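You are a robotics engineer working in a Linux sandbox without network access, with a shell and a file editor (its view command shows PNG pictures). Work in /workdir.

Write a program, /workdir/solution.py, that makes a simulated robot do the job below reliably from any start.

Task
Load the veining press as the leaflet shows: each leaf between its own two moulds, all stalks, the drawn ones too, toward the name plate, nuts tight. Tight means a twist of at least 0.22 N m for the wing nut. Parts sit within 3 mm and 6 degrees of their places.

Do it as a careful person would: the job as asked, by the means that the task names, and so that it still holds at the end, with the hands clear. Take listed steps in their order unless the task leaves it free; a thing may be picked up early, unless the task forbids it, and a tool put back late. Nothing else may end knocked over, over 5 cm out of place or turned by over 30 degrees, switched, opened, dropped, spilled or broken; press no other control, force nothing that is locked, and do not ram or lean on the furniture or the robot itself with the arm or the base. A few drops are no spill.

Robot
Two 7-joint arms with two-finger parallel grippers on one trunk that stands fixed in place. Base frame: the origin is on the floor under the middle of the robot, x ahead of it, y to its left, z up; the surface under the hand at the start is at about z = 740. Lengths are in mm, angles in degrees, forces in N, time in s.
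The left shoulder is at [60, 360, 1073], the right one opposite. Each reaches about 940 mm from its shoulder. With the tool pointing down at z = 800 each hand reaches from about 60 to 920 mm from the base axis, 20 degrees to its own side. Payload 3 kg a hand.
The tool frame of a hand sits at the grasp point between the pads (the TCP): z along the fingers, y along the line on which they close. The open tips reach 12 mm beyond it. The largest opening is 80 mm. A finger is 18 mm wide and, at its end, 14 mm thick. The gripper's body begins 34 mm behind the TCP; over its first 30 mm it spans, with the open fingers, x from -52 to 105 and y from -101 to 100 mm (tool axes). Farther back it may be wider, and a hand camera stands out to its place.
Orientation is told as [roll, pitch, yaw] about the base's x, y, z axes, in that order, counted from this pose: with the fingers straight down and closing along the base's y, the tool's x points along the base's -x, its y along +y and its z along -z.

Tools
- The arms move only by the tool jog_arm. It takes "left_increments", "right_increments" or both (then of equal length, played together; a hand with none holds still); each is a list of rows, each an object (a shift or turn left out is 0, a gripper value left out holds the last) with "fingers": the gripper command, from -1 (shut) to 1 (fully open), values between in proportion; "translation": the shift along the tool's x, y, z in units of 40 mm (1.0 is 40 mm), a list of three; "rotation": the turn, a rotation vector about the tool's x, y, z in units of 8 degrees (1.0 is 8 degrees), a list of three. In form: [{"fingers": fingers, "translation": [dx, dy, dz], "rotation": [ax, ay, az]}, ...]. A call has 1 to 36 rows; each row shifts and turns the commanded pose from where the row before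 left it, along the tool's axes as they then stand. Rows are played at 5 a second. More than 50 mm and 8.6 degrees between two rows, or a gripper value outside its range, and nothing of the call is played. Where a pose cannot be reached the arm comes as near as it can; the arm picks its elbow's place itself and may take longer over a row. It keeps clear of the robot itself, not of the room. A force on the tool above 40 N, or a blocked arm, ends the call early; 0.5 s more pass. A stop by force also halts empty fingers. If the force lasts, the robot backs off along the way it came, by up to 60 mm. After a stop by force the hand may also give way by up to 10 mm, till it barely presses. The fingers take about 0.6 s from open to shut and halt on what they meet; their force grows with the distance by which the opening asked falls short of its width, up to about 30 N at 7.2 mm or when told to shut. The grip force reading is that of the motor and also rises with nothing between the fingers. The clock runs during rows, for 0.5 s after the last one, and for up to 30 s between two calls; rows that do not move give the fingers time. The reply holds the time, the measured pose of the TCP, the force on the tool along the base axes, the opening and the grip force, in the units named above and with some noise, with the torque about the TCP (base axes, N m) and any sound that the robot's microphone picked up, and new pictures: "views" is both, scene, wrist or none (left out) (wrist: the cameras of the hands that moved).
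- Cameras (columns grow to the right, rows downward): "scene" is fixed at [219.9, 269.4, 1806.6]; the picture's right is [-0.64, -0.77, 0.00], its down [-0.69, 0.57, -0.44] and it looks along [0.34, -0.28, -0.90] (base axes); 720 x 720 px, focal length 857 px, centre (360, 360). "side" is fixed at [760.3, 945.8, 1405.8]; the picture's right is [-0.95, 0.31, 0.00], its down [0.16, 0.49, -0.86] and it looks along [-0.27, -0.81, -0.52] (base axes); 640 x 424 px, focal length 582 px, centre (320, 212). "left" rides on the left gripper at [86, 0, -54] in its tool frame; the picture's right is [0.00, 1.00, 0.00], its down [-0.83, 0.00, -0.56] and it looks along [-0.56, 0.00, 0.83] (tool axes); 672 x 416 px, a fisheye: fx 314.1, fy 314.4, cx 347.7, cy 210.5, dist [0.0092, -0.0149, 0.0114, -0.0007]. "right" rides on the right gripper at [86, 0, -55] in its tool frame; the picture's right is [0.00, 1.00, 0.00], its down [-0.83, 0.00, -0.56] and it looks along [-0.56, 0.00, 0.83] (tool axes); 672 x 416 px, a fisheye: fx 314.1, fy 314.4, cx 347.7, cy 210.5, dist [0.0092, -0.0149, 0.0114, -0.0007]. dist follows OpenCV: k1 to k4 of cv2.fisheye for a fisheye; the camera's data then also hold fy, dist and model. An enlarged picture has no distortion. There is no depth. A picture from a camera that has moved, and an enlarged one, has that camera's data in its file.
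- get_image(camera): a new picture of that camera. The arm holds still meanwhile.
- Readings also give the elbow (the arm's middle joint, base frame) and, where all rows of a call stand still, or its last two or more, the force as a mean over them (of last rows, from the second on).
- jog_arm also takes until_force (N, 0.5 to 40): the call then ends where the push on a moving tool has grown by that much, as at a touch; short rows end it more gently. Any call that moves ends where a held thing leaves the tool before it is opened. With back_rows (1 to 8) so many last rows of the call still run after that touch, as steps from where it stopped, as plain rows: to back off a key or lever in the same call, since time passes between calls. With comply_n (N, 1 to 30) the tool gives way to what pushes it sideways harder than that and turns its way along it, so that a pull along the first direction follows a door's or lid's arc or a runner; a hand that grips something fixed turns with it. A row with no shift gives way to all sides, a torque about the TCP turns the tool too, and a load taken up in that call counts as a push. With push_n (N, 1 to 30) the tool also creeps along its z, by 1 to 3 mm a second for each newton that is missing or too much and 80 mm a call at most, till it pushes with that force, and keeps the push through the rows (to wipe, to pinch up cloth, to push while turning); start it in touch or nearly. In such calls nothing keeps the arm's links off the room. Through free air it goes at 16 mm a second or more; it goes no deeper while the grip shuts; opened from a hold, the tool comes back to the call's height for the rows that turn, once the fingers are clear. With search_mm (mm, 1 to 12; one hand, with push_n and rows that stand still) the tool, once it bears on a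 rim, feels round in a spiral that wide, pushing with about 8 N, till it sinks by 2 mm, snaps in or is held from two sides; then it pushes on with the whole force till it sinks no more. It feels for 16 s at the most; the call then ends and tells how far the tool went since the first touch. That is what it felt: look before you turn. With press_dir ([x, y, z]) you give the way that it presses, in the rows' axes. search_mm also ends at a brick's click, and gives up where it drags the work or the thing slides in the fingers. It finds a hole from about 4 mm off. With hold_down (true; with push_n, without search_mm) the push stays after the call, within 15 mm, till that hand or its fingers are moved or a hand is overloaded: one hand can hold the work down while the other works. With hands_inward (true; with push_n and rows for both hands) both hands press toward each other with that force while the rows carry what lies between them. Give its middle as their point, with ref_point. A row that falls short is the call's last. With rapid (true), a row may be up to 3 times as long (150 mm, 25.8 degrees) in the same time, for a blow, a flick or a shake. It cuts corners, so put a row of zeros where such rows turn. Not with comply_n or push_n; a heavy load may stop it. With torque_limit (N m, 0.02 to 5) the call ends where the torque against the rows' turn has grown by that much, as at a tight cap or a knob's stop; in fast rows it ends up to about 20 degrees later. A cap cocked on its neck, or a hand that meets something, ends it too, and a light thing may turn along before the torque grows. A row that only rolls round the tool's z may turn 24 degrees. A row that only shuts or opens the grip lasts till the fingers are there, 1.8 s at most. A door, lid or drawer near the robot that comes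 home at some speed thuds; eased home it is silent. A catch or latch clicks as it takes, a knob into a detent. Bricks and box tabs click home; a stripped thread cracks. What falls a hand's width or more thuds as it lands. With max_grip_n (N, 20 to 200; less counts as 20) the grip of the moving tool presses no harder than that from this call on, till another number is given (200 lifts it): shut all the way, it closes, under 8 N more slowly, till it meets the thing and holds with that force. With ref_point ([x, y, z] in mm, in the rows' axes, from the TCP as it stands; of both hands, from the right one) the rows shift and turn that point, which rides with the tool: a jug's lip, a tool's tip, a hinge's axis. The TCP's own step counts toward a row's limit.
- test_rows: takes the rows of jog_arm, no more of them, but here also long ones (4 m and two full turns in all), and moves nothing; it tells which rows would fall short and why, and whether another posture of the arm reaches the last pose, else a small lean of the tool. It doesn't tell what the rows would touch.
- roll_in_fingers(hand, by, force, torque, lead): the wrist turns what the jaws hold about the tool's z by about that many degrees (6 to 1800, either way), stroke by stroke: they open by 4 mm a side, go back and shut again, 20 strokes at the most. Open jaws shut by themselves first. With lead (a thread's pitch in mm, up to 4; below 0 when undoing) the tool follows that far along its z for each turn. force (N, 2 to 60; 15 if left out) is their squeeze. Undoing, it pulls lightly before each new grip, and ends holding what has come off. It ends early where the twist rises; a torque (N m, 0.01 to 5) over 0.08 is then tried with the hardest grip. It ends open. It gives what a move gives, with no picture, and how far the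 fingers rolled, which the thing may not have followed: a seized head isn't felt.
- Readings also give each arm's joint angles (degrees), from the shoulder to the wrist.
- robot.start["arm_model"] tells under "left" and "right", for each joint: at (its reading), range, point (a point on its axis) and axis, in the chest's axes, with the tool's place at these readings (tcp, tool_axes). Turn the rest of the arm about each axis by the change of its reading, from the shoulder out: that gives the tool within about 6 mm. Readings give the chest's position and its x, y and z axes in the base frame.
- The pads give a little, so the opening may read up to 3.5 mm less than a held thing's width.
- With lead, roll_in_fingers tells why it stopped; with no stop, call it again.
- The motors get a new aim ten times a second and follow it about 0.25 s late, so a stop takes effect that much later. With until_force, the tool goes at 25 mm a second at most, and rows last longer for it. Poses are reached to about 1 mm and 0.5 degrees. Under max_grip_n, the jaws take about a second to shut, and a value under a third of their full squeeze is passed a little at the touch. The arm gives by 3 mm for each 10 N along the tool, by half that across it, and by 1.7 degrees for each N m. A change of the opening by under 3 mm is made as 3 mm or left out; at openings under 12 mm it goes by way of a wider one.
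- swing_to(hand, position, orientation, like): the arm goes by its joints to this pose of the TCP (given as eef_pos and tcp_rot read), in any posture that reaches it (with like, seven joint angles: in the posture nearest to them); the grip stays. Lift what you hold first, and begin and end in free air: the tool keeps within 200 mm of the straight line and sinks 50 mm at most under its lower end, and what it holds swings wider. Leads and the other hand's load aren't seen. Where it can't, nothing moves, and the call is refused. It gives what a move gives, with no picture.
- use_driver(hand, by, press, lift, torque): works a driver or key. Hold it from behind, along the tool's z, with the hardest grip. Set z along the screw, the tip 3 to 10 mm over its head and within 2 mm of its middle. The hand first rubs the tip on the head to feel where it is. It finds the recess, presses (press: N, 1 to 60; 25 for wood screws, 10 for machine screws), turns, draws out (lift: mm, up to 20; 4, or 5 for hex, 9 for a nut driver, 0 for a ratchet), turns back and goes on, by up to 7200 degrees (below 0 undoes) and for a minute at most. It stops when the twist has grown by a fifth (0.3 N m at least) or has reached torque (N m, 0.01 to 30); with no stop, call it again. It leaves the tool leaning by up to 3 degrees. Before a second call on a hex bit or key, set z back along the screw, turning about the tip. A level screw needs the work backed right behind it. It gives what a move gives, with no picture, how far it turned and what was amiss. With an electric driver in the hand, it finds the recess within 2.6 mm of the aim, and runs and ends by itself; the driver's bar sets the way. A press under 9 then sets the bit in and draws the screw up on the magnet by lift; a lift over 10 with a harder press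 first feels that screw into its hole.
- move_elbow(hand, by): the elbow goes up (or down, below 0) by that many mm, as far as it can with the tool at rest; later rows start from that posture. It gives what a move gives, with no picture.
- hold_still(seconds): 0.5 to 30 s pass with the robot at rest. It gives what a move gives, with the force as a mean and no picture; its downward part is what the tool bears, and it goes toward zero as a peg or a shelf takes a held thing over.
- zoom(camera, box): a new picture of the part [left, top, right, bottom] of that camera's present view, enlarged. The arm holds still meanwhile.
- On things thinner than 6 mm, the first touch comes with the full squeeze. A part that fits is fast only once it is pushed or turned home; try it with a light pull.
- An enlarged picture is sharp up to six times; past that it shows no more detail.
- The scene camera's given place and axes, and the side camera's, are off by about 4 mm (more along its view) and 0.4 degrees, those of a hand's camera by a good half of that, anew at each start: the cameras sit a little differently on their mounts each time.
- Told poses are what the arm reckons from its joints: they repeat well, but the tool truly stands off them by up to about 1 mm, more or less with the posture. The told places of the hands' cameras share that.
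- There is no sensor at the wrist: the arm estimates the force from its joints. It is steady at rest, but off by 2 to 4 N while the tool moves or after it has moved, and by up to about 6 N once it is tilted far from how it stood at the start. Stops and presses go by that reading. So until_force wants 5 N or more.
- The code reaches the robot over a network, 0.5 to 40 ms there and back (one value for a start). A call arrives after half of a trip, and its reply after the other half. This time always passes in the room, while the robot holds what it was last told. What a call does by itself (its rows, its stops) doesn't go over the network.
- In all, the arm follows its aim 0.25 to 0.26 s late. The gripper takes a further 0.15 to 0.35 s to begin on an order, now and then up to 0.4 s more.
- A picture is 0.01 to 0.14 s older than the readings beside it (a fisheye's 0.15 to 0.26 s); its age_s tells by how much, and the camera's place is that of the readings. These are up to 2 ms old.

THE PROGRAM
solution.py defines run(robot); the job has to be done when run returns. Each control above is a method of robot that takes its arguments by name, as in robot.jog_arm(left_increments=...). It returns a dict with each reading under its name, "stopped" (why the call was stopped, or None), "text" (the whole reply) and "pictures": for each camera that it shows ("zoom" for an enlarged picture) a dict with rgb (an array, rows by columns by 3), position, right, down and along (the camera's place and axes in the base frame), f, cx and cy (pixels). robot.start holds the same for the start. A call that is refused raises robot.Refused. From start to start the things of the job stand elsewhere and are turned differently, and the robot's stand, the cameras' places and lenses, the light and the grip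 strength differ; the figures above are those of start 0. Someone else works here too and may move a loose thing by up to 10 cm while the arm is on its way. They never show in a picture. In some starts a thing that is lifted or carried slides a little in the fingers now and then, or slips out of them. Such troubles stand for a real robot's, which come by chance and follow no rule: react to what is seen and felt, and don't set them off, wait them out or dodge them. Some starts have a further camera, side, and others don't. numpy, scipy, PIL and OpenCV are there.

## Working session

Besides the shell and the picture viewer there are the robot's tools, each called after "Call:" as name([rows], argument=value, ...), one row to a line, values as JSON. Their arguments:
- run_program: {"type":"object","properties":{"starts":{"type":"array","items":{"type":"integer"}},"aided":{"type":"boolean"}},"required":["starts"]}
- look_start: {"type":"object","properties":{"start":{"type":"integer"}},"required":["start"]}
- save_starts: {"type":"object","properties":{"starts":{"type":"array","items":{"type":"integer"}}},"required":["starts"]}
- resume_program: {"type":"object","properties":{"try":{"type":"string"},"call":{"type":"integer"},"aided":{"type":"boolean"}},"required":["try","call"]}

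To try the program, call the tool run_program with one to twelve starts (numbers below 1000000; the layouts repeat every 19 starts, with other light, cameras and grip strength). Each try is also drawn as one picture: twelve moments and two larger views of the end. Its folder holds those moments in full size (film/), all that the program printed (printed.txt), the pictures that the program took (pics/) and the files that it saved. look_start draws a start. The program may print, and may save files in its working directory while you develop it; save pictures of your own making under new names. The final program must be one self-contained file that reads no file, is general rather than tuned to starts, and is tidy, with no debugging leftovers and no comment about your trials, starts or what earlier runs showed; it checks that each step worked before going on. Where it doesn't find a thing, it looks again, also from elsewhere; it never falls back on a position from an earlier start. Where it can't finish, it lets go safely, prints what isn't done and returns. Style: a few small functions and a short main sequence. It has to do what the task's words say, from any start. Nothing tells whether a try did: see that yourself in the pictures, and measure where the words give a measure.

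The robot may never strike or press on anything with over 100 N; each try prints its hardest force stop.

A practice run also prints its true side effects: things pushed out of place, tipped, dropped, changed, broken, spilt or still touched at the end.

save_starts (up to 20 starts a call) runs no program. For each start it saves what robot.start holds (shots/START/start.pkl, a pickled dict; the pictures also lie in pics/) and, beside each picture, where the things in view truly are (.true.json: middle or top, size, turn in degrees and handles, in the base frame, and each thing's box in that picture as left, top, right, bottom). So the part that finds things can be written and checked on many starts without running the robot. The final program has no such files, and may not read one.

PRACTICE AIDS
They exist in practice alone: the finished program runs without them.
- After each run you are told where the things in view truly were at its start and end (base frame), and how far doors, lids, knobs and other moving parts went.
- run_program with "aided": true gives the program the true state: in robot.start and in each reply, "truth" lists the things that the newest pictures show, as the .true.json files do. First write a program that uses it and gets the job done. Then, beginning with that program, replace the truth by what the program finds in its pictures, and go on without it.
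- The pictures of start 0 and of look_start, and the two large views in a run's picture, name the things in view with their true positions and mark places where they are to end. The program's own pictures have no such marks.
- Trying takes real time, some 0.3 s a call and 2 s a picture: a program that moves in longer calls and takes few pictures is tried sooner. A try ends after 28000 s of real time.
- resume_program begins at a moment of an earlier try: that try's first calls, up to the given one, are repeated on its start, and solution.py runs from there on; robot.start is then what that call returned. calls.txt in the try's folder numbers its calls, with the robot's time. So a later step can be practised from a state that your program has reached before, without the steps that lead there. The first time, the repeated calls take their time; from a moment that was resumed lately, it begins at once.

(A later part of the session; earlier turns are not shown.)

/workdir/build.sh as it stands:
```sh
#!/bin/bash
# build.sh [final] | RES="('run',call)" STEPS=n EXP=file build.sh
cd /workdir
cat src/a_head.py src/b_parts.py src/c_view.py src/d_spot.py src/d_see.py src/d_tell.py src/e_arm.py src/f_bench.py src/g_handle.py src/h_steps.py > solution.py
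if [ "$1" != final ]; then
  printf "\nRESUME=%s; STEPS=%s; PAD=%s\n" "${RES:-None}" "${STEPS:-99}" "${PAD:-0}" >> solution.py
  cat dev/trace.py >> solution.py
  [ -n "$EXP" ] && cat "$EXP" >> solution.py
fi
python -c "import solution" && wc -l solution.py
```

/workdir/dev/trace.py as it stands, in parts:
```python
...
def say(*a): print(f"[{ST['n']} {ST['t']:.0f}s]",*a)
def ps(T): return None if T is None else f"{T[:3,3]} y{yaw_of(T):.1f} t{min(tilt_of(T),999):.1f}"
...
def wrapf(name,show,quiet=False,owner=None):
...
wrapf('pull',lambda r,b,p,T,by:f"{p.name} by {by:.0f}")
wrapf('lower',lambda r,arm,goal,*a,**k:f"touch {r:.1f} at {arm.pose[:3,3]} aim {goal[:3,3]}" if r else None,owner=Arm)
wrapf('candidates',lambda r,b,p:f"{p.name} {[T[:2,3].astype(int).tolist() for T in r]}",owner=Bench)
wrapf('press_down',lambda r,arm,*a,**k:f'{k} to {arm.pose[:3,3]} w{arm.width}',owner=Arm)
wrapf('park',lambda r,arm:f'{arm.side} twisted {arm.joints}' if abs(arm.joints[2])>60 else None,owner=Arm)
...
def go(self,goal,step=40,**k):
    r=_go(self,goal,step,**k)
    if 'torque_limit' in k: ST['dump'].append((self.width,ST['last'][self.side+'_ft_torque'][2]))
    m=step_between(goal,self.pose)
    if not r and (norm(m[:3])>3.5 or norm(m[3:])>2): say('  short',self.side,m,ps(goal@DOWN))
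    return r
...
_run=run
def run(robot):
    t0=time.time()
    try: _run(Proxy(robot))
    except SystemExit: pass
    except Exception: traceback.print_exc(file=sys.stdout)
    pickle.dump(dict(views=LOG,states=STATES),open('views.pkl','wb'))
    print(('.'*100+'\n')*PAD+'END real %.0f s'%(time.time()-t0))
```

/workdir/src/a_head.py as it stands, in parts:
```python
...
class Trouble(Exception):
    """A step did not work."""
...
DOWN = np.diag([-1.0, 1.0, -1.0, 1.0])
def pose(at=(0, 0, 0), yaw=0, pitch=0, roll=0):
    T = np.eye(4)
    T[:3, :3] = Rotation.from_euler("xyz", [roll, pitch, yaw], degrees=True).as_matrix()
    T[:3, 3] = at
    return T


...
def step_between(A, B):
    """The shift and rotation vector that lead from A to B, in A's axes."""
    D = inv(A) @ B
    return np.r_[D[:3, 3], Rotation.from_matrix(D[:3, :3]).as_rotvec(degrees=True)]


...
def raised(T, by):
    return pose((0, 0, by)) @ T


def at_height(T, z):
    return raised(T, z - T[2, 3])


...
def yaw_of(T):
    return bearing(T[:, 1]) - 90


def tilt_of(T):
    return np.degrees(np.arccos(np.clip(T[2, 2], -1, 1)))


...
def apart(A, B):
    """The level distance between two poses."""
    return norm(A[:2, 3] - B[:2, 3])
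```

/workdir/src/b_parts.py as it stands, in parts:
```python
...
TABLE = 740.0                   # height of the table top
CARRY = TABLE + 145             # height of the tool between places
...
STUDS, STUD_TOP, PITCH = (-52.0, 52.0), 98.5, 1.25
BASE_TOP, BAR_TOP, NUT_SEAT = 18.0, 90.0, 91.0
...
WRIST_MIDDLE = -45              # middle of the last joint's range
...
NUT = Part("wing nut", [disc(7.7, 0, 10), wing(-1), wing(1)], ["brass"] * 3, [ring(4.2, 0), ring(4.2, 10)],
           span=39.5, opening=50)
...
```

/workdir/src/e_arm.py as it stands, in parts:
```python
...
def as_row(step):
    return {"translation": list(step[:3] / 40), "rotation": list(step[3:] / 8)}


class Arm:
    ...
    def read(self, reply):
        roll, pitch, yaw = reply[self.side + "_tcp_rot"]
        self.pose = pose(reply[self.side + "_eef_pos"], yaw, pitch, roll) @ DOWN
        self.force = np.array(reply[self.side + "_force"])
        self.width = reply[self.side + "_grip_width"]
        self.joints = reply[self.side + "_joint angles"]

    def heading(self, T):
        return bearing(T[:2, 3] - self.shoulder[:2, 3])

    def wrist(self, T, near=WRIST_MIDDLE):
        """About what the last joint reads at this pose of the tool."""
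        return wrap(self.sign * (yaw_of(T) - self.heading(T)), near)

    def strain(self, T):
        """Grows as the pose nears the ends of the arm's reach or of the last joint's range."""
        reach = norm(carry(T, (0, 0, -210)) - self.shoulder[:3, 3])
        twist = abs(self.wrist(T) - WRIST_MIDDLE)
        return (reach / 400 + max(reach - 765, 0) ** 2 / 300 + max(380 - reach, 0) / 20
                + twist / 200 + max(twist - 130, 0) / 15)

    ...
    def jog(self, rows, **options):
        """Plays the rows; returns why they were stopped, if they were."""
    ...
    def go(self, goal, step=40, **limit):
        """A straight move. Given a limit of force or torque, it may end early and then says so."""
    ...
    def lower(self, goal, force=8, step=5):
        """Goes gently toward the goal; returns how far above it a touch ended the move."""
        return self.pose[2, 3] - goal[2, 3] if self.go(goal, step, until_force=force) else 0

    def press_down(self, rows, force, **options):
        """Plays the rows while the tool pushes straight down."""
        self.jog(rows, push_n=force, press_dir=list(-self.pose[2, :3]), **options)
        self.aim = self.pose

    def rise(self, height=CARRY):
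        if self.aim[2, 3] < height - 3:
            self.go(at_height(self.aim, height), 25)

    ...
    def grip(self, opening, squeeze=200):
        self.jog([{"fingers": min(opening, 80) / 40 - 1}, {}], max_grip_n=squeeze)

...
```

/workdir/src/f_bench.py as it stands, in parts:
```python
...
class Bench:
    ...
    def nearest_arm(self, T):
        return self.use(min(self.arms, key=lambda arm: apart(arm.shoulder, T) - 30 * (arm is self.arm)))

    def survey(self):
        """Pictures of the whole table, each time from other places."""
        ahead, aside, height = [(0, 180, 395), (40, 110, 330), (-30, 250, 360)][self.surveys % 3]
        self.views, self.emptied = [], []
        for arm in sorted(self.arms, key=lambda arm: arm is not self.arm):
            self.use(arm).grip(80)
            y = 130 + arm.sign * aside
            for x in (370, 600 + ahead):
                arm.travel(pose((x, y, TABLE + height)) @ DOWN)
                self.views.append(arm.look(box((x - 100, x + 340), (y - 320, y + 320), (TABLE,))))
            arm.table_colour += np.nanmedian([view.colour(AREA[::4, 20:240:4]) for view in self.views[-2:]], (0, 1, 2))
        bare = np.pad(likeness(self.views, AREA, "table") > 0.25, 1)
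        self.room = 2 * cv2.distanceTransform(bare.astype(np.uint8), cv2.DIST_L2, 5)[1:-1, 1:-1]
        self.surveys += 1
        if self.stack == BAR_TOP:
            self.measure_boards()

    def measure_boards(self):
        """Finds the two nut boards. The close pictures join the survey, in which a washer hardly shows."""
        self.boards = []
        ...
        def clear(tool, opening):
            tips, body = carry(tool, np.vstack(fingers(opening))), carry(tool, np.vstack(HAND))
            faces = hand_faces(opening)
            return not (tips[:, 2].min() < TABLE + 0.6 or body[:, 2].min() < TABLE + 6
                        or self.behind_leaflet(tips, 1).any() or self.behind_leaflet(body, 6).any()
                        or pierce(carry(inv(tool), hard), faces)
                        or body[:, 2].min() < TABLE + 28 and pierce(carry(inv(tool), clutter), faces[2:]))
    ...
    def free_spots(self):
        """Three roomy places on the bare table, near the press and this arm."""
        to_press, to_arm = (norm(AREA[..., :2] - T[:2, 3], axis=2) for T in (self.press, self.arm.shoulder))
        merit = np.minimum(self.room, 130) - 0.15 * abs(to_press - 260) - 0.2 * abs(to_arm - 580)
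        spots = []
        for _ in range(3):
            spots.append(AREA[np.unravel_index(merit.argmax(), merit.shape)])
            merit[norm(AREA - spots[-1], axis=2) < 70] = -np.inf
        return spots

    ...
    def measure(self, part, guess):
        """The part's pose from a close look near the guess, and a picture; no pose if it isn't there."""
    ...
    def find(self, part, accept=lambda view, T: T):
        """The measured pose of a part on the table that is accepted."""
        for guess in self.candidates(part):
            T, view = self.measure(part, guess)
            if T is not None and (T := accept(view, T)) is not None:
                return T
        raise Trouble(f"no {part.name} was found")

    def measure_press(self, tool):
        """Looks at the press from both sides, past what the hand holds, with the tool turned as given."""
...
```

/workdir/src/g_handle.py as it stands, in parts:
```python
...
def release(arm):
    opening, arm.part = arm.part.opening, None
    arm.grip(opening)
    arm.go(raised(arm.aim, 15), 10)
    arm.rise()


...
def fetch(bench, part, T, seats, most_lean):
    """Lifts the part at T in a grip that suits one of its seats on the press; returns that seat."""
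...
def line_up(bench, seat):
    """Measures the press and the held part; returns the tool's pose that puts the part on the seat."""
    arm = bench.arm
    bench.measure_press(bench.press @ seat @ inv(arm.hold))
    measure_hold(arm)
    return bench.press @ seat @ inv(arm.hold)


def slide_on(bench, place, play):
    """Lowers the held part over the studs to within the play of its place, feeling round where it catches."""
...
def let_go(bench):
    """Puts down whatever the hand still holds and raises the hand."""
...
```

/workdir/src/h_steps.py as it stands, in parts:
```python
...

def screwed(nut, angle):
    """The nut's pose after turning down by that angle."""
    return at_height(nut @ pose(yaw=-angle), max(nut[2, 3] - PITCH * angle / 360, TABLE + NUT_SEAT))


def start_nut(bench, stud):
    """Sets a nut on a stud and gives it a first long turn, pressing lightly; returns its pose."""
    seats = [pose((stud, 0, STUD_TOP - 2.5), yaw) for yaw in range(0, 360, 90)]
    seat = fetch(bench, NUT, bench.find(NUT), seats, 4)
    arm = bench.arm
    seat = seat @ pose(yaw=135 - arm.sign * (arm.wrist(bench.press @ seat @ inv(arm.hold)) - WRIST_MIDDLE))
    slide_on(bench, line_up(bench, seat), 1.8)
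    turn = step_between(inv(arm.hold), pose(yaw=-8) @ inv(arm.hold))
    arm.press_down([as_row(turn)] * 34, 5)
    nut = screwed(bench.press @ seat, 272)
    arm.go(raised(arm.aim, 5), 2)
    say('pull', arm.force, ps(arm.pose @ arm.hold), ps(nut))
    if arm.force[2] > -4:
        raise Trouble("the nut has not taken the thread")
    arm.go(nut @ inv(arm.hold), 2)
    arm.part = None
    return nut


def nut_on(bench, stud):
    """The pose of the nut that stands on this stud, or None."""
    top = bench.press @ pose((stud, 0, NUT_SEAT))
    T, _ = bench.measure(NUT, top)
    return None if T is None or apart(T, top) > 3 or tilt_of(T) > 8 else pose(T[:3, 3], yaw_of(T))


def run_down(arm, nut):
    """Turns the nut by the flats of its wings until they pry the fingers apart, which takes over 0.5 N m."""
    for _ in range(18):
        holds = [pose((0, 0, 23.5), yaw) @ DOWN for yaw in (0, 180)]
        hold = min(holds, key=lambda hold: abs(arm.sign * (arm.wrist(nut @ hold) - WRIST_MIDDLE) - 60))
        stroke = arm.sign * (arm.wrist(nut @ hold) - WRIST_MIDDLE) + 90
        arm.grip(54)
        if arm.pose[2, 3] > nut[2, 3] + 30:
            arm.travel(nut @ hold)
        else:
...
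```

Call:
resume_program(try="030_start6", call=640, aided=true)

```text
start 6: the program ran to its end; ended at 1033 s after 90 calls; force stops 0; side effects: none; picture: runs/031_start6/film.png
truly, at the start (base frame, mm): veining press base middle [545.0, 110.0, 789.0], turned 109.0 degrees; blue lower mould middle [509.0, 326.0, 745.0], turned -83.0 degrees; wired rose leaf middle [708.0, 13.0, 755.0], turned -85.0 degrees; blue upper mould middle [680.0, -119.0, 745.0], turned -102.0 degrees; yellow lower mould middle [683.0, 305.0, 745.0], turned -93.0 degrees; wired round leaf middle [695.0, 160.0, 755.0], turned -85.0 degrees; yellow upper mould middle [407.0, -149.0, 745.0], turned -114.0 degrees; red lower mould middle [389.0, 208.0, 745.0], turned -103.0 degrees; wired willow leaf middle [702.0, 86.0, 755.0], turned -85.0 degrees; red upper mould middle [563.0, -165.0, 745.0], turned -65.0 degrees; press bar middle [509.0, -24.0, 746.0], turned 175.0 degrees; washer middle [760.0, 355.0, 757.0], turned -88.0 degrees; washer middle [766.0, -84.0, 757.0], turned -90.0 degrees; wing nut middle [761.0, 294.0, 759.0], turned -88.0 degrees; wing nut middle [766.0, -145.0, 759.0], turned -90.0 degrees; red rose pick middle [677.0, -427.0, 769.0], turned -90.0 degrees
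truly, at the end (base frame, mm): veining press base middle [545.0, 110.0, 789.0], turned 109.0 degrees; blue lower mould middle [546.0, 110.0, 763.0], turned 110.0 degrees; wired rose leaf middle [565.0, 117.0, 766.0], turned 110.0 degrees; blue upper mould middle [546.0, 109.0, 773.0], turned 109.0 degrees; yellow lower mould middle [545.0, 110.0, 783.0], turned 109.0 degrees; wired round leaf middle [565.0, 117.0, 786.0], turned 110.0 degrees; yellow upper mould middle [545.0, 111.0, 793.0], turned 109.0 degrees; red lower mould middle [546.0, 110.0, 803.0], turned 109.0 degrees; wired willow leaf middle [564.0, 116.0, 806.0], turned 108.0 degrees; red upper mould middle [546.0, 111.0, 813.0], turned 109.0 degrees; press bar middle [546.0, 110.0, 824.0], turned 109.0 degrees; washer middle [563.0, 61.0, 830.0], turned -140.0 degrees; washer middle [528.0, 159.0, 831.0], turned -18.0 degrees; wing nut middle [562.0, 61.0, 842.0], turned -139.0 degrees; wing nut middle [766.0, -145.0, 759.0], turned -90.0 degrees; cork block middle [719.0, 88.0, 747.0], turned -85.0 degrees
3] y-32.6 q7 0.5
[669 949s]     0 tz -0.07 F [-2.4  2.6  2.7] w 38.9 p [561.8  61.2 850.6] y-212.7 q7 -162.2
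[671 952s] 4 open tz -0.05 F [1.9 0.1 2.8] w 49.8 p [561.8  61.2 850.6] y-212.9 q7 -162.4
[674 958s] 4 shut tz -0.15 F [0.  1.  0.4] w 38.9 p [563.5  60.2 851.1] y-32.5 q7 0.8
[676 961s]     0 tz -0.11 F [-3.9  4.1  0.6] w 38.9 p [561.7  61.3 850.5] y-213.0 q7 -162.5
[678 964s] 5 open tz -0.07 F [1.2 0.7 0.4] w 49.8 p [561.7  61.3 850.5] y-213.3 q7 -162.7
[681 970s] 5 shut tz -0.17 F [ 0.  -0.3 -0.7] w 38.9 p [563.   60.5 850.3] y-32.4 q7 1.1
[683 972s]     0 tz -0.06 F [1.3 0.8 1.8] w 38.9 p [562.8  60.3 850.2] y-62.4 q7 -26.4
[685 974s]     1 tz -0.07 F [-2.9 -0.6  0.2] w 38.9 p [562.6  60.2 850.1] y-92.6 q7 -53.7
[687 977s]     2 tz 0.04 F [-1.8  0.4  1.7] w 38.9 p [562.2  60.5 850.1] y-122.8 q7 -80.8
[689 979s]     3 tz -0.11 F [-3.9  0.3  1.8] w 38.6 p [562.   60.7 850. ] y-152.6 q7 -107.4
[691 982s]     4 tz -0.19 F [-4.3  2.6  0.6] w 38.9 p [562.   61.  849.9] y-182.9 q7 -135.3
[693 984s]     5 tz -0.21 F [-1.9  3.4  2. ] w 38.9 p [562.   61.  849.8] y-212.5 q7 -161.7
[695 987s] 6 open tz -0.19 F [1.1 0.2 1.8] w 49.8 p [562.   61.  849.8] y-212.7 q7 -161.9
[698 993s] 6 shut tz -0.01 F [0.1 2.  0.6] w 38.9 p [562.9  60.7 849.6] y-32.5 q7 1.1
[700 995s]     0 tz 0.13 F [1.2 0.6 1.1] w 38.9 p [562.7  60.5 849.5] y-62.5 q7 -26.5
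[702 998s]     1 tz -0.03 F [-1.4 -0.1  1. ] w 38.9 p [562.5  60.4 849.4] y-92.8 q7 -53.4
[704 1000s]     2 tz -0.12 F [-1.8 -0.7  1.5] w 38.9 p [562.1  60.4 849.3] y-122.5 q7 -80.2
[706 1002s]     3 tz -0.04 F [-4.8  2.1  0.4] w 38.6 p [561.9  60.6 849.2] y-152.5 q7 -107.1
[708 1005s]     4 tz 0.03 F [-3.3  2.  -0.6] w 38.9 p [562.   60.8 849.1] y-182.3 q7 -134.3
[710 1008s]     5 tz 0.08 F [-1.7  3.3  1.3] w 38.9 p [562.3  60.9 849.1] y-212.2 q7 -161.0
[712 1010s] 7 open tz -0.08 F [-1.3  0.9 -0.6] w 49.8 p [563.   60.3 849.5] y-212.5 q7 -161.3
[715 1016s] 7 shut tz -0.16 F [ 1.1  0.4 -0.8] w 38.9 p [562.7  60.8 849. ] y-32.5 q7 1.3
[716 1017s] jog stopped in row 3 (left hand): the torque grew by the amount asked; the commanded pose is now the measured one
[717 1018s]     0 tz -0.06 F [-1.5  0.3  1.2] w 38.9 p [562.7  60.8 848.9] y-47.9 q7 -12.9
[719 1020s] 8 open tz 0.01 F [-1.4 -0.1  1. ] w 49.8 p [562.7  60.8 848.9] y-47.9 q7 -12.9
[730 1033s] nut_pose v6 q0.95 [562.8  60.8 830.7] y41.2 t0.2
[730 1033s] measure wing nut v6 [562.8  60.8 830.7] y41.2 t0.2 q0.95
[730 1033s] [562.8  60.8 830.7] y41.2 t0.0
END real 317 s
```

```bash
cd /workdir; cut -c1-150 runs/031_start6/printed.txt | head -24; ls runs/031_start6/pics | tail -5; for r in 013 014 015 016 017; do echo $r; head -c 600 runs/${r}_start0/printed.txt; echo; done
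```

```text
[640 0s] ===== 14 fasten_nut -52.0
[641 901s] start tz -0.07 F [-2.4  3.1  4. ] w 38.9 p [562.3  60.8 855. ] y-212.5 q7 -163.3
[643 904s] 0 open tz -0.07 F [ 0.4 -0.1  1. ] w 49.8 p [562.3  60.9 855. ] y-212.6 q7 -163.4
[646 910s] 0 shut tz 0.09 F [-0.6  0.3  0.1] w 38.9 p [562.8  60.6 853.5] y-32.5 q7 0.2
[648 913s]     0 tz -0.09 F [-3.9  2.   1.2] w 38.9 p [561.7  61.2 852.6] y-212.8 q7 -163.1
[650 916s] 1 open tz -0.05 F [ 2.1 -0.5  1.1] w 49.8 p [561.7  61.2 852.6] y-213.0 q7 -163.3
[653 922s] 1 shut tz -0.09 F [0.1 0.2 0.8] w 38.9 p [562.7  60.6 852.7] y-32.7 q7 0.1
[655 925s]     0 tz -0.03 F [-4.3  1.3  1.6] w 38.9 p [562.   61.2 852.1] y-212.8 q7 -162.6
[657 928s] 2 open tz 0.05 F [1.3 0.4 1. ] w 49.8 p [562.1  61.2 852.1] y-212.8 q7 -162.7
[660 934s] 2 shut tz -0.10 F [0.8 0.2 2.3] w 38.9 p [563.1  60.4 851.9] y-32.7 q7 0.7
[662 937s]     0 tz -0.29 F [-3.2  1.   0.6] w 38.9 p [561.7  61.3 851.3] y-212.7 q7 -162.5
[664 940s] 3 open tz -0.29 F [ 1.  -0.1  0.2] w 49.8 p [561.7  61.3 851.3] y-212.9 q7 -162.7
[667 946s] 3 shut tz 0.06 F [2.2 0.3 0.9] w 38.9 p [562.9  60.4 851.3] y-32.6 q7 0.5
[669 949s]     0 tz -0.07 F [-2.4  2.6  2.7] w 38.9 p [561.8  61.2 850.6] y-212.7 q7 -162.2
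[671 952s] 4 open tz -0.05 F [1.9 0.1 2.8] w 49.8 p [561.8  61.2 850.6] y-212.9 q7 -162.4
[674 958s] 4 shut tz -0.15 F [0.  1.  0.4] w 38.9 p [563.5  60.2 851.1] y-32.5 q7 0.8
[676 961s]     0 tz -0.11 F [-3.9  4.1  0.6] w 38.9 p [561.7  61.3 850.5] y-213.0 q7 -162.5
[678 964s] 5 open tz -0.07 F [1.2 0.7 0.4] w 49.8 p [561.7  61.3 850.5] y-213.3 q7 -162.7
[681 970s] 5 shut tz -0.17 F [ 0.  -0.3 -0.7] w 38.9 p [563.   60.5 850.3] y-32.4 q7 1.1
[683 972s]     0 tz -0.06 F [1.3 0.8 1.8] w 38.9 p [562.8  60.3 850.2] y-62.4 q7 -26.4
[685 974s]     1 tz -0.07 F [-2.9 -0.6  0.2] w 38.9 p [562.6  60.2 850.1] y-92.6 q7 -53.7
[687 977s]     2 tz 0.04 F [-1.8  0.4  1.7] w 38.9 p [562.2  60.5 850.1] y-122.8 q7 -80.8
[689 979s]     3 tz -0.11 F [-3.9  0.3  1.8] w 38.6 p [562.   60.7 850. ] y-152.6 q7 -107.4
[691 982s]     4 tz -0.19 F [-4.3  2.6  0.6] w 38.9 p [562.   61.  849.9] y-182.9 q7 -135.3
785_zoom.png
788_zoom.json
788_zoom.png
791_zoom.json
791_zoom.png
013
0.5 [0.02, 0.03, 0.03, 0.03, 0.02, 0.02, 0.02, 0.03]
5 [0.02, 0.02, 0.02, 0.02, 0.02, 0.02, 0.01, 0.01]
rows [0.01, 0.01, 0.01, 0.01, 0.0, 0.01, 0.02, 0.01]
turn 855.2 -35.2 F [-2.1, -3.3, 4.6] T 0.06 w 38.7 [] [(789.0, 16.0), (847.0, -125.0)]
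turn 854.7 -35.1 F [-1.7, -0.8, 1.8] T -0.01 w 38.7 [] [(789.0, 16.0), (846.0, 55.0)]
turn 854.0 -35.0 F [-2.0, -0.2, 0.5] T -0.04 w 38.7 [] [(789.0, 16.0), (846.0, -125.0)]
turn 852.7 -34.8 F [-1.0, -0.2, -1.3] T -0.12 w 39.0 [] [(789.0, 16.0), (845.0, 55.0)]
turn 853.6 -34.9 F [2.2, -1.9, -0.8] T -0.19 w 39.0 [] [(789.0, 16.0), (845.0, -125.0)]
turn 85
014
[596.1  40.2 851.3] [0.1, -0.1, -35.2] [(789.0, 16.0), (843.0, 55.0)]
[0.1, 0.1, 54.9] 0.02
[0.0, 0.2, -84.6] [(789.0, 16.0), (842.0, -36.0)] -0.13
-88.8 -88.8 w 28.2 F [0.6, -0.7, -0.4] T -0.02 -0.02 -0.02 diff 0.00 0.00 [(789.0, 16.0), (842.0, -43.0)] []
-92.7 -92.7 w 28.2 F [-0.1, -2.0, 0.3] T -0.13 -0.13 -0.13 diff 0.00 0.00 [(789.0, 16.0), (842.0, -43.0)] []
-96.9 -96.9 w 28.2 F [0.3, -0.1, 0.0] T 0.03 0.03 0.03 diff 0.00 0.00 [(789.0, 16.0), (842.0, -47.0)] []
-100.7 -101.0 w 28.2 F [0.0, 0.0, -0.5] T -0.04 -0.04 -0.04 diff 0.00 0.00 [(789.0, 16.0), (842.0, -53.0)] []
-104.3 -104.6 w 28.
015
[596.1  39.9 851.2] [0.1, -0.1, -35.2] [(789.0, 16.0), (843.0, 55.0)]
[-0.1, 0.1, -124.9] -0.01
[0.0, -0.1, 70.5] [(789.0, 16.0), (842.0, -61.0)] 0.16
67.3 67.3 w 25.8 F [1.5, -1.6, -3.7] T 0.16 -0.05 -0.05 diff 0.21 0.00 [(789.0, 16.0), (842.0, -64.0)] []
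64.5 64.1 w 28.5 F [2.1, -0.6, -0.8] T 0.09 0.01 -0.02 diff 0.08 -0.03 [(789.0, 16.0), (842.0, -64.0)] []
61.5 61.4 w 31.5 F [-1.0, 0.1, 0.6] T 0.07 0.06 0.06 diff 0.01 0.00 [(789.0, 16.0), (842.0, -71.0)] []
58.1 58.1 w 28.2 F [-0.7, 0.3, 0.0] T -0.12 -0.13 -0.14 diff 0.01 -0.01 [(789.0, 16.0), (842.0, -71.0)] []
55.3 55.3 w 28.5 F [0.0, 0.
016
[596.1  39.9 851.2] [0.1, -0.1, -35.2] [(789.0, 16.0), (843.0, 55.0)]
[-0.2, 0.1, -124.8] 0.03
[0.2, -0.1, 70.0] [(789.0, 16.0), (842.0, -61.0)] 0.06
66.1 w 31.8 0.1 F [0.6, 0.2, -0.8] T 0.05 [16.0, -65.0] []
62.1 w 28.2 0.0 F [0.4, 0.0, -0.2] T 0.02 [16.0, -70.0] []
58.5 w 25.5 8.3 F [0.7, -0.3, -0.6] T 0.01 [16.0, -73.0] []
54.5 w 25.8 7.2 F [0.0, -0.7, -1.3] T 0.0 [16.0, -77.0] []
50.3 w 25.8 7.6 F [1.6, -0.7, -1.2] T 0.14 [16.0, -81.0] []
46.6 w 26.1 8.3 F [0.2, -0.3, 0.1] T 0.13 [16.0, -84.0] []
42.3 w 25.8 7.6 F [-0.4, 0.6, -0.2] T -0.17 [16.0, -89.0] []
38.4 w 26.4 8.3 F [-0.9, -1.5, -0
017
[596.3  40.2 854.6] [0.0, 0.1, -124.9] -0.05 3.0
[0.1, -0.2, 125.5] [16.0, -54.0] 0.22 3.0
120.6 w 3.3 30.1 F [-1.3, 0.4, -5.5] T 0.22 [16.0, -59.0] []
115.5 w 3.3 29.9 F [-1.3, 0.4, -4.5] T 0.27 [16.0, -64.0] []
110.7 w 3.3 30.0 F [-0.4, 0.2, -4.2] T 0.23 [16.0, -68.0] []
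105.9 w 3.3 29.9 F [0.3, -0.1, -4.1] T 0.19 [16.0, -73.0] []
100.7 w 3.3 30.0 F [-0.1, -0.3, -3.6] T 0.19 [16.0, -78.0] []
95.9 w 3.3 30.2 F [0.2, 0.1, -3.1] T 0.2 [16.0, -83.0] []
90.9 w 3.3 29.8 F [-0.6, 0.7, -2.5] T 0.31 [16.0, -88.0] []
85.6 w 3.3 29.5 F [0.1, -1.0, -2.4] T 0.26 [16.0, -93.0] []
80.8 w 3.3 29.7 F [-0.8, 
```

```bash
cd /workdir; cut -c1-130 runs/013_start0/printed.txt | head -30; echo; cut -c1-100 runs/017_start0/printed.txt | head -40; echo;  cut -c1-100 runs/016_start0/printed.txt | sed -n 4,40p
```

```text
0.5 [0.02, 0.03, 0.03, 0.03, 0.02, 0.02, 0.02, 0.03]
5 [0.02, 0.02, 0.02, 0.02, 0.02, 0.02, 0.01, 0.01]
rows [0.01, 0.01, 0.01, 0.01, 0.0, 0.01, 0.02, 0.01]
turn 855.2 -35.2 F [-2.1, -3.3, 4.6] T 0.06 w 38.7 [] [(789.0, 16.0), (847.0, -125.0)]
turn 854.7 -35.1 F [-1.7, -0.8, 1.8] T -0.01 w 38.7 [] [(789.0, 16.0), (846.0, 55.0)]
turn 854.0 -35.0 F [-2.0, -0.2, 0.5] T -0.04 w 38.7 [] [(789.0, 16.0), (846.0, -125.0)]
turn 852.7 -34.8 F [-1.0, -0.2, -1.3] T -0.12 w 39.0 [] [(789.0, 16.0), (845.0, 55.0)]
turn 853.6 -34.9 F [2.2, -1.9, -0.8] T -0.19 w 39.0 [] [(789.0, 16.0), (845.0, -125.0)]
turn 851.5 -35.2 F [-0.3, -0.6, -0.5] T 0.06 w 39.0 [] [(789.0, 16.0), (844.0, 55.0)]
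turn 852.2 -35.1 F [1.6, -2.0, 1.1] T -0.1 w 39.0 [] [(789.0, 16.0), (843.0, -125.0)]
turn 851.1 -35.2 F [-1.7, 0.5, 1.5] T 0.07 w 38.7 [] [(789.0, 16.0), (843.0, 55.0)]
STOP stopped in row 10 (right hand): the torque grew by the amount asked; the commanded pose is now the measured one
turn 850.4 14.6 F [0.2, -0.7, -0.7] T -0.22 w 39.0 ['stopped in row 10 (right hand): the torque grew by the amoun'] [(789.0, 16.0)
fine 850.3 12.2 F [0.1, -0.6, -1.3] T 0.22 w 38.7 [] ([(789.0, 16.0), (842.0, -74.0)], np.float64(0.18))
fine 850.2 9.4 F [0.7, 0.1, -1.2] T 0.32 w 38.7 [] ([(789.0, 16.0), (842.0, -76.0)], np.float64(0.23))
fine 850.2 6.2 F [0.8, 0.6, -1.1] T 0.27 w 38.7 [] ([(789.0, 16.0), (842.0, -78.0)], np.float64(0.18))
fine 850.1 3.2 F [-0.2, 0.8, -1.2] T 0.11 w 38.7 [] ([(789.0, 16.0), (842.0, -78.0)], np.float64(0.07))
fine 849.9 0.1 F [0.5, 0.7, -0.8] T 0.0 w 38.4 [] ([(789.0, 16.0), (842.0, -78.0)], np.float64(-0.07))
fine 849.9 -3.0 F [-0.3, 0.0, 0.0] T 0.02 w 38.1 [] ([(789.0, 16.0), (842.0, -79.0)], np.float64(-0.05))
fine 850.0 -6.1 F [-0.9, 0.1, -0.7] T -0.1 w 37.8 [] ([(789.0, 16.0), (842.0, -79.0)], np.float64(-0.1))
fine 850.3 -9.4 F [-0.2, 1.4, -1.0] T -0.1 w 37.2 [] ([(789.0, 16.0), (842.0, -78.0)], np.float64(-0.09))
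open 850.3 -9.4 F [0.0, -0.1, -0.8] T -0.05 w 54.0 [] 
[(789.0, 16.0), (842.0, -78.0)]

[596.3  40.2 854.6] [0.0, 0.1, -124.9] -0.05 3.0
[0.1, -0.2, 125.5] [16.0, -54.0] 0.22 3.0
120.6 w 3.3 30.1 F [-1.3, 0.4, -5.5] T 0.22 [16.0, -59.0] []
115.5 w 3.3 29.9 F [-1.3, 0.4, -4.5] T 0.27 [16.0, -64.0] []
110.7 w 3.3 30.0 F [-0.4, 0.2, -4.2] T 0.23 [16.0, -68.0] []
105.9 w 3.3 29.9 F [0.3, -0.1, -4.1] T 0.19 [16.0, -73.0] []
100.7 w 3.3 30.0 F [-0.1, -0.3, -3.6] T 0.19 [16.0, -78.0] []
95.9 w 3.3 30.2 F [0.2, 0.1, -3.1] T 0.2 [16.0, -83.0] []
90.9 w 3.3 29.8 F [-0.6, 0.7, -2.5] T 0.31 [16.0, -88.0] []
85.6 w 3.3 29.5 F [0.1, -1.0, -2.4] T 0.26 [16.0, -93.0] []
80.8 w 3.3 29.7 F [-0.8, 0.3, -2.5] T 0.23 [16.0, -98.0] []
75.8 w 3.3 29.8 F [0.4, 0.0, -3.7] T 0.2 [16.0, -103.0] []
70.8 w 3.3 29.7 F [-0.8, 0.4, -3.6] T 0.23 [16.0, -108.0] []
65.9 w 3.3 29.9 F [-0.8, -0.8, -3.5] T 0.19 [16.0, -113.0] []
60.9 w 3.6 30.5 F [-0.6, -0.5, -4.3] T 0.26 [16.0, -117.0] []
56.1 w 3.9 30.1 F [-1.1, 0.1, -3.9] T 0.48 [16.0, -120.0] []
51.2 w 5.4 29.9 F [-0.7, -0.5, -4.3] T 0.62 [16.0, -120.0] []
46.2 w 6.9 29.8 F [1.6, 1.5, -5.7] T 0.67 [16.0, -120.0] []
41.5 w 8.4 30.1 F [0.2, -0.5, -4.7] T 0.63 [16.0, -120.0] []
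36.5 w 10.2 30.3 F [-0.3, 0.3, -2.1] T 0.73 [16.0, -120.0] []
32.0 w 12.0 30.4 F [-0.3, -0.2, -1.6] T 0.96 [16.0, -120.0] []
26.9 w 14.7 29.7 F [-0.1, 0.7, -0.5] T 0.88 [16.0, -120.0] []
22.2 w 16.5 29.8 F [0.1, -2.3, -0.9] T 0.99 [15.0, -121.0] []
17.4 w 18.6 30.3 F [4.1, -3.8, -0.9] T 1.17 [14.0, -122.0] []
released -0.09
[14.0, -122.0]

66.1 w 31.8 0.1 F [0.6, 0.2, -0.8] T 0.05 [16.0, -65.0] []
62.1 w 28.2 0.0 F [0.4, 0.0, -0.2] T 0.02 [16.0, -70.0] []
58.5 w 25.5 8.3 F [0.7, -0.3, -0.6] T 0.01 [16.0, -73.0] []
54.5 w 25.8 7.2 F [0.0, -0.7, -1.3] T 0.0 [16.0, -77.0] []
50.3 w 25.8 7.6 F [1.6, -0.7, -1.2] T 0.14 [16.0, -81.0] []
46.6 w 26.1 8.3 F [0.2, -0.3, 0.1] T 0.13 [16.0, -84.0] []
42.3 w 25.8 7.6 F [-0.4, 0.6, -0.2] T -0.17 [16.0, -89.0] []
38.4 w 26.4 8.3 F [-0.9, -1.5, -0.2] T 0.21 [16.0, -92.0] []
34.3 w 29.1 0.0 F [-1.3, -0.2, -0.2] T -0.05 [16.0, -96.0] []
30.6 w 28.2 1.8 F [-1.1, -0.3, 0.1] T -0.11 [16.0, -100.0] []
26.3 w 27.9 0.5 F [-0.2, 0.7, -0.6] T 0.0 [16.0, -103.0] []
22.5 w 26.4 9.6 F [0.0, -0.3, -0.1] T 0.17 [16.0, -108.0] []
18.1 w 29.1 0.0 F [0.0, -0.4, -0.8] T -0.07 [16.0, -111.0] []
14.4 w 27.9 0.0 F [0.1, -0.7, -0.2] T 0.01 [16.0, -121.0] []
10.1 w 27.9 0.3 F [-0.6, -1.3, -1.6] T 0.04 [16.0, -121.0] []
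6.7 w 26.7 11.7 F [0.6, -1.5, -1.1] T 0.55 [16.0, -123.0] []
4.5 w 27.6 13.3 F [3.6, -2.1, -0.8] T 1.31 [16.0, -123.0] []
-1.4 w 30.9 8.7 F [2.8, 0.2, -1.3] T 0.23 [14.0, -125.0] []
-5.1 w 31.8 11.1 F [7.6, 0.1, -3.0] T 0.28 [14.0, -125.0] []
-9.2 w 32.7 13.1 F [9.1, -1.5, -3.0] T 0.37 [14.0, -125.0] []
-13.1 w 33.3 15.5 F [13.0, 0.8, -3.6] T 0.4 [14.0, -125.0] []
-17.5 w 33.6 16.1 F [14.4, -0.6, -3.2] T 0.48 [13.0, -126.0] []
-21.3 w 33.0 13.7 F [15.2, -5.1, -1.2] T 0.31 [13.0, -126.0] []
-25.7 w 32.4 13.0 F [15.0, -5.6, -1.4] T 0.39 [13.0, -126.0] []
-29.9 w 31.5 10.0 F [17.6, -2.4, -2.5] T 0.17 [13.0, -126.0] []
-33.6 w 31.2 9.5 F [17.5, -4.3, -1.6] T 0.34 [14.0, -125.0] []
-38.0 w 27.6 0.1 F [14.2, -5.7, -0.7] T 0.24 [14.0, -125.0] []
-41.7 w 27.3 0.1 F [7.1, -0.6, -1.7] T 0.05 [17.0, -122.0] []
-46.0 w 27.6 0.1 F [6.3, -3.5, 0.1] T 0.1 [17.0, -122.0] []
-49.8 w 27.9 0.1 F [7.3, -5.2, 0.3] T 0.15 [17.0, -122.0] []
-53.6 w 28.2 0.0 F [5.7, -8.4, 0.9] T 0.26 [17.0, -122.0] []
-57.8 w 28.2 0.0 F [5.7, -10.1, 1.1] T 0.28 [17.0, -122.0] []
-61.7 w 28.2 0.5 F [4.5, -11.1, 2.6] T 0.2 [17.0, -122.0] []
-65.8 w 28.2 0.4 F [5.8, -10.1, 1.8] T 0.27 [17.0, -122.0] []
-69.6 w 28.2 0.6 F [4.0, -11.4, 4.4] T 0.2 [18.0, -122.0] []
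-73.8 w 28.5 1.3 F [0.9, -14.9, 6.9] T 0.17 [18.0, -121.0] []
released 0.04
```

```bash
cd /workdir; cat dev/show.py; cd dev; python show.py 031_start6 "[6,7,8]" 3 1500
```

```text
"""usage: show.py run idx-expr cols width : pictures of a traced run with their last fit"""
from off import *
PARTS={p.name:p for p in [BASE,BAR,CORK,BOARD,WASHER,NUT,*MOULDS.values(),*LEAVES.values()]}
def views(run):
    D=pickle.load(open(f'/workdir/runs/{run}/views.pkl','rb')); V=[]
    class Lazy:
        recs=D['views']
        def __len__(s): return len(s.recs)
        def __getitem__(s,i):
            r=s.recs[i]; a=types.SimpleNamespace(side=r['side'],mount_error=r['mount'],table_colour=r['table'],pose=r['pose'],width=r['width'])
            p=dict(r['pic']); p['rgb']=cv2.imdecode(p['rgb'],1); v=View(a,p); v.rgb=p['rgb']; v.rec=r
            if r['fits'] and isinstance(r['fits'][-1][4],tuple): v.in_the_way=r['fits'][-1][4][2]
            return v
    return Lazy()
if __name__=='__main__':
    V=views(sys.argv[1]); idx=list(eval(sys.argv[2])); ims=[]; lab=[]
    for i in idx:
        v=V[i]; F=v.rec['fits']
        if F:
            n,T,q,g,b=max(F,key=lambda f:f[2]); ims.append(overlay(v,Part(n,b[0],[],b[1]) if isinstance(b,tuple) else PARTS[n],T)); lab.append(f'{i} {n} {q:.2f}')
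        else: ims.append(v.rgb); lab.append(i)
    montage(ims,'/tmp/a.png',int(sys.argv[3]),int(sys.argv[4]),lab)
```

View /tmp/a.png

```text
read_image /tmp/a.png failed: ret.returncode=1, ret.stderr=b'convert: the picture is 4500x1500 pixels; each side may be at most 4096\n'
```

```bash
cd /workdir; cat > dev/exp1.py <<'EOF'

def experiment(bench):
    arm = bench.arm = bench.arms[0]
    def roll(a,n): return [{"rotation":[0,0,a/n/8]}]*n
    def st(): return f"tz {ST['last']['left_ft_torque'][2]:.2f} F {arm.force} w {arm.width} p {arm.pose[:3,3]} y{yaw_of(arm.pose):.1f}"
    arm.jog(roll(-90,4)+[{"translation":[0,0,2/40]},{}])
    arm.grip(0,20)
    say('shut',st())
    w0=arm.width
    for j in range(26):
        s=arm.jog(roll(6,1)+[{}]*2)
        say(j,st())
        if arm.width>w0+7: break
    arm.grip(50); say(st())
    arm.aim=arm.pose
    arm.rise()
    say(ps(nut_on(bench,-52)))
EOF
RES="('030_start6',719)" EXP=dev/exp1.py PAD=0 ./build.sh
```

```text
1284 solution.py
```

Call:
resume_program(try="031_start6", call=719, aided=true)

```text
start 6: the program ran to its end; ended at 1067 s after 36 calls; force stops 0; side effects: none; picture: runs/032_start6/film.png
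truly, at the start (base frame, mm): veining press base middle [545.0, 110.0, 789.0], turned 109.0 degrees; blue lower mould middle [509.0, 326.0, 745.0], turned -83.0 degrees; wired rose leaf middle [708.0, 13.0, 755.0], turned -85.0 degrees; blue upper mould middle [680.0, -119.0, 745.0], turned -102.0 degrees; yellow lower mould middle [683.0, 305.0, 745.0], turned -93.0 degrees; wired round leaf middle [695.0, 160.0, 755.0], turned -85.0 degrees; yellow upper mould middle [407.0, -149.0, 745.0], turned -114.0 degrees; red lower mould middle [389.0, 208.0, 745.0], turned -103.0 degrees; wired willow leaf middle [702.0, 86.0, 755.0], turned -85.0 degrees; red upper mould middle [563.0, -165.0, 745.0], turned -65.0 degrees; press bar middle [509.0, -24.0, 746.0], turned 175.0 degrees; washer middle [760.0, 355.0, 757.0], turned -88.0 degrees; washer middle [766.0, -84.0, 757.0], turned -90.0 degrees; wing nut middle [761.0, 294.0, 759.0], turned -88.0 degrees; wing nut middle [766.0, -145.0, 759.0], turned -90.0 degrees; red rose pick middle [677.0, -427.0, 769.0], turned -90.0 degrees
truly, at the end (base frame, mm): veining press base middle [569.0, 114.0, 789.0], turned 83.0 degrees; blue lower mould middle [569.0, 113.0, 763.0], turned 83.0 degrees; wired rose leaf middle [590.0, 112.0, 766.0], turned 84.0 degrees; blue upper mould middle [569.0, 113.0, 773.0], turned 83.0 degrees; yellow lower mould middle [569.0, 114.0, 783.0], turned 83.0 degrees; wired round leaf middle [590.0, 111.0, 786.0], turned 84.0 degrees; yellow upper mould middle [569.0, 114.0, 793.0], turned 83.0 degrees; red lower mould middle [569.0, 114.0, 803.0], turned 83.0 degrees; wired willow leaf middle [588.0, 112.0, 806.0], turned 82.0 degrees; red upper mould middle [569.0, 115.0, 813.0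], turned 83.0 degrees; press bar middle [569.0, 114.0, 824.0], turned 83.0 degrees; washer middle [563.0, 63.0, 830.0], turned -167.0 degrees; washer middle [575.0, 165.0, 831.0], turned -45.0 degrees; wing nut middle [562.0, 63.0, 842.0], turned 139.0 degrees; wing nut middle [766.0, -145.0, 759.0], turned -90.0 degrees; cork block middle [719.0, 88.0, 747.0], turned -85.0 degrees
[719 0s] ===== 14 fasten_nut -52.0
[721 1025s] shut tz -0.09 F [0.4 1.  0.6] w 15.1 p [562.4  60.9 846.9] y42.1
[722 1026s] 0 tz 0.05 F [ 0.9 -0.4  0.1] w 14.9 p [562.1  60.7 847. ] y36.1
[723 1028s] 1 tz -0.07 F [1.1 0.1 1. ] w 14.7 p [562.4  60.8 847. ] y30.2
[724 1029s] 2 tz -0.17 F [-1.8 -0.6 -0.1] w 14.3 p [561.8  60.5 847. ] y24.4
[725 1030s] 3 tz 0.10 F [ 1.   0.  -0.5] w 14.3 p [562.3  60.8 847. ] y18.1
[726 1031s] 4 tz -0.03 F [ 2.3 -0.6  0.8] w 14.5 p [562.6  60.8 847. ] y12.2
[727 1032s] 5 tz 0.10 F [-0.7  1.   1.9] w 14.7 p [562.7  60.8 847. ] y6.5
[728 1033s] 6 tz 0.26 F [-0.5 -0.3 -0.5] w 14.7 p [562.7  60.8 847. ] y0.6
[729 1034s] 7 tz 0.26 F [ 0.  -1.  -0.6] w 14.7 p [562.7  60.8 846.9] y-5.3
[730 1036s] 8 tz 0.30 F [0.4 0.  0.5] w 14.9 p [562.7  60.8 846.9] y-11.6
[731 1037s] 9 tz 0.24 F [-0.5 -0.9  1.1] w 14.9 p [562.7  60.7 846.9] y-17.3
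[732 1038s] 10 tz 0.26 F [ 1.4 -0.8  0.2] w 14.9 p [562.7  60.7 846.9] y-23.5
[733 1039s] 11 tz 0.34 F [0.1 0.2 1.3] w 14.9 p [562.7  60.7 846.9] y-29.2
[734 1040s] 12 tz 0.31 F [ 2.4 -1.8  0.3] w 14.9 p [562.7  60.7 846.8] y-35.4
[735 1041s] 13 tz 0.28 F [ 1.4 -0.8  0. ] w 15.1 p [562.7  60.7 846.8] y-41.5
[736 1042s] 14 tz 0.62 F [-0.7  0.   2. ] w 15.3 p [562.6  60.7 846.8] y-47.0
[737 1043s] 15 tz 0.86 F [ 0.8 -1.8  0.1] w 17.6 p [562.7  60.6 846.8] y-52.1
[738 1045s] 16 tz 1.29 F [-5.7  0.8  1.4] w 20.4 p [561.5  61.  846.9] y-57.7
[739 1047s] 17 tz 1.13 F [-5.2  4.6  1. ] w 21.4 p [561.5  62.2 846.8] y-63.9
[740 1048s] 18 tz 0.95 F [-3.1  5.6  1.2] w 21.8 p [561.8  63.4 847. ] y-70.2
[741 1050s] 19 tz 0.50 F [-1.7  2.6  1.7] w 20.8 p [562.7  61.  847.1] y-77.1
[742 1052s] 20 tz 0.75 F [-3.3  3.5  1.3] w 21.8 p [562.3  61.4 847.1] y-82.6
[743 1053s] 21 tz 1.16 F [0.2 2.5 0.8] w 23.1 p [562.6  62.  847.1] y-87.5
[744 1055s] tz -0.03 F [0.6 0.2 1.2] w 49.8 p [562.7  61.9 847.1] y-87.5
[745 1056s]   short left [-1.1 -0.4  0.1  0.  -0.   2.5] [562.7  61.9 885. ] y-87.5 t0.9
[755 1067s] nut_pose v6 q0.93 [562.6  62.2 830.5] y-220.6 t0.4
[755 1067s] measure wing nut v6 [562.6  62.2 830.5] y-220.6 t0.4 q0.93
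[755 1067s] [562.6  62.2 830.5] y-220.6 t0.0
END real 127 s
```

```bash
cd /workdir; python - <<'EOF'
import re
def sub(path, old, new):
    s=open(path).read(); assert s.count(old)==1,(path,old,s.count(old)); open(path,'w').write(s.replace(old,new))
sub('src/e_arm.py','''    def strain(self, T):''','''    def wound(self, T):
        """How far the tool can turn clockwise from this pose until the last joint is in the middle of its range."""
        return self.sign * (self.wrist(T) - WRIST_MIDDLE)

    def strain(self, T):''')
sub('src/e_arm.py','twist = abs(self.wrist(T) - WRIST_MIDDLE)','twist = abs(self.wound(T))')
sub('src/e_arm.py','''    def rise(self, height=CARRY):''','''    def roll(self, angle):
        """Turns the tool about its own axis, clockwise as seen from behind."""
        count = int(abs(angle) / 23) + 1
        self.aim = self.aim @ pose(yaw=angle)
        if stopped := self.jog([{"rotation": [0, 0, angle / count / 8]}] * count):
            raise Trouble(f"the {self.side} arm was stopped: {stopped}")

    def rise(self, height=CARRY):''')
s=open('src/h_steps.py').read()
a=s.index('def screwed'); b=s.index('def run(robot)')
s=s[:a]+'''def screwed(nut, angle):
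    """The nut's pose after turning down by that angle."""
    return raised(nut @ pose(yaw=-angle), -PITCH * angle / 360)


def start_nut(bench, stud):
    """Sets a nut on a stud and gives it a first long turn, pressing lightly; returns its pose."""
    seats = [pose((stud, 0, STUD_TOP - 2.5), yaw) for yaw in range(0, 360, 90)]
    seat = fetch(bench, NUT, bench.find(NUT), seats, 4)
    arm = bench.arm
    seat = seat @ pose(yaw=135 - arm.wound(bench.press @ seat @ inv(arm.hold)))
    slide_on(bench, line_up(bench, seat), 1.8)
    turn = step_between(inv(arm.hold), pose(yaw=-8) @ inv(arm.hold))
    arm.press_down([as_row(turn)] * 34, 5)
    nut = screwed(bench.press @ seat, 272)
    arm.go(raised(arm.aim, 5), 2)
    if arm.force[2] > -4:
        raise Trouble("the nut has not taken the thread")
    arm.go(nut @ inv(arm.hold), 2)
    release(arm)
    return nut


def nut_on(bench, stud):
    """The pose of the nut that stands on this stud, or None."""
    top = bench.press @ pose((stud, 0, NUT_SEAT))
    T, _ = bench.measure(NUT, top)
    return None if T is None or apart(T, top) > 12 or tilt_of(T) > 8 else pose(T[:3, 3], yaw_of(T))


def grip_wings(arm, nut):
    """Grips a nut on its stud by the flats of its wings, with the finger tips on its hub; returns its pose."""
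    hold = min((nut @ pose((0, 0, 22), yaw) @ DOWN for yaw in (0, 180)), key=lambda T: abs(arm.wound(T) - 60))
    arm.go(raised(hold, 15))
    above = arm.lower(raised(hold, -4), 6, 3)
    arm.grip(0)
    if not (0 < above < 8 and 2 < arm.width < 5):
        raise Trouble("the fingers miss the wings of the nut")
    return raised(nut, above - 4)


def run_down(arm, nut):
    """Turns the nut until its wings pry the fingers apart, which takes over 0.4 N m."""
    arm.grip(12)
    for _ in range(16):
        nut = grip_wings(arm, nut)
        stroke, pried = arm.wound(arm.aim) + 90, arm.width + 1.8
        count = 1 if nut[2, 3] > TABLE + NUT_SEAT + 2.2 else int(stroke / 14) + 1
        for _ in range(count):
            if arm.width < pried:
                arm.roll(stroke / count)
        nut, tight = screwed(nut, stroke), arm.width >= pried
        arm.grip(arm.width + 9)
        arm.go(raised(arm.aim, 15))
        if tight:
            return arm.rise()
        arm.roll(-180)
    raise Trouble("the nut does not get tight")


def fasten_nut(bench, stud):
    """Screws a nut onto the stud, unless one is there, and tightens it."""
    nut = nut_on(bench, stud) if stud in bench.nuts else None
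    if nut is None:
        bench.nuts.discard(stud)
        nut = start_nut(bench, stud)
    elif nut[2, 3] > TABLE + NUT_SEAT + 1.7 and not bench.setbacks:
        raise Trouble("the nut is not down on its washer")
    bench.nuts.add(stud)
    run_down(bench.arm, nut)


def insist(bench, step, *details):
    """Does a step; after a setback it frees the hand, looks everything over again and starts the step anew."""
    for bench.setbacks in range(6):
        try:
            if bench.setbacks:
                bench.survey()
            return step(bench, *details)
        except Trouble as trouble:
            print(f"Setback: {trouble}")
            let_go(bench)
    raise Trouble("too many setbacks")


'''+s[b:]
open('src/h_steps.py','w').write(s)
sub('src/f_bench.py','''        if self.stack == BAR_TOP:
            self.measure_boards()
''','''        if self.stack == BAR_TOP:
            self.measure_boards()
        if self.foot is not None:
            self.measure_press(pose(yaw=self.nearest_arm(self.press).heading(self.press)) @ DOWN)
''')
sub('src/g_handle.py','''    for _ in range(3):
        if arm.lower(at_height(arm.aim, place[2, 3]), step=3) > 1:
            arm.press_down([{}] * 3, 8, search_mm=4)
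''','''    for search in [{}] + [{"search_mm": 4}] * 3:
        if arm.lower(at_height(arm.aim, place[2, 3]), step=3) > 1:
            arm.press_down([{}] * 3, 8, **search)
''')
sub('dev/trace.py','''wrapf('press_down',lambda r,arm,*a,**k:f'{k} to {arm.pose[:3,3]} w{arm.width}',owner=Arm)''','''wrapf('press_down',lambda r,arm,*a,**k:f'{k} to {arm.pose[:3,3]} w{arm.width} F{arm.force} '+(str(ST['last']['stopped'])[:120] if k else ''),owner=Arm)
wrapf('grip_wings',lambda r,arm,n:f'z {r[2,3]:.1f} (thought {n[2,3]:.1f}) w{arm.width} F{arm.force} {ST["dump"]}'+str(ST['dump'].clear() or ''))
wrapf('roll',lambda r,arm,a:ST['dump'].append(f"{arm.width}/{ST['last'][arm.side+'_ft_torque'][2]:.1f}") if a>0 else None,owner=Arm)''')
sub('dev/trace.py','''f"touch {r:.1f} at {arm.pose[:3,3]} aim {goal[:3,3]}" if r else None''','''f"touch {r:.1f} at {arm.pose[:3,3]} aim {goal[:3,3]}" if r and a!=(6,3) else None''')
sub('dev/trace.py','''    if 'torque_limit' in k: ST['dump'].append((self.width,ST['last'][self.side+'_ft_torque'][2]))
''','')
sub('dev/trace.py','''say('  short',self.side,m,ps(goal@DOWN))''','''say('  short',self.side,m,ps(goal@DOWN),'F',self.force)''')
EOF
grep -n "arm.go(raised(hold, 15))" src/h_steps.py; RES="('030_start6',597)" PAD=0 ./build.sh
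```

```text
95:    arm.go(raised(hold, 15))
1288 solution.py
```

```bash
cd /workdir; cat > dev/ed.py <<'EOF'
def sub(path, old, new):
    path='/workdir/'+path
    s=open(path).read(); assert s.count(old)==1,(path,old,s.count(old)); open(path,'w').write(s.replace(old,new))
def between(path, a, b, new):
    path='/workdir/'+path
    s=open(path).read(); i=s.index(a); j=s.index(b,i) if b else len(s); open(path,'w').write(s[:i]+new+s[j:])
EOF
cd dev; python - <<'EOF'
from ed import *
sub('src/h_steps.py','''    nut = screwed(bench.press @ seat, 272)
    arm.go(raised(arm.aim, 5), 2)
    if arm.force[2] > -4:
        raise Trouble("the nut has not taken the thread")
    arm.go(nut @ inv(arm.hold), 2)
    release(arm)
    return nut
''','''    turned = arm.pose
    arm.go(raised(turned, 5), 2)
    if arm.force[2] > -4 and arm.pose[2, 3] > turned[2, 3] + 1:
        raise Trouble("the nut has not taken the thread")
    arm.go(turned, 2)
    release(arm)
    return screwed(bench.press @ seat, 272)
''')
EOF
cd ..; RES="('030_start6',597)" PAD=0 ./build.sh
```

```text
1288 solution.py
```

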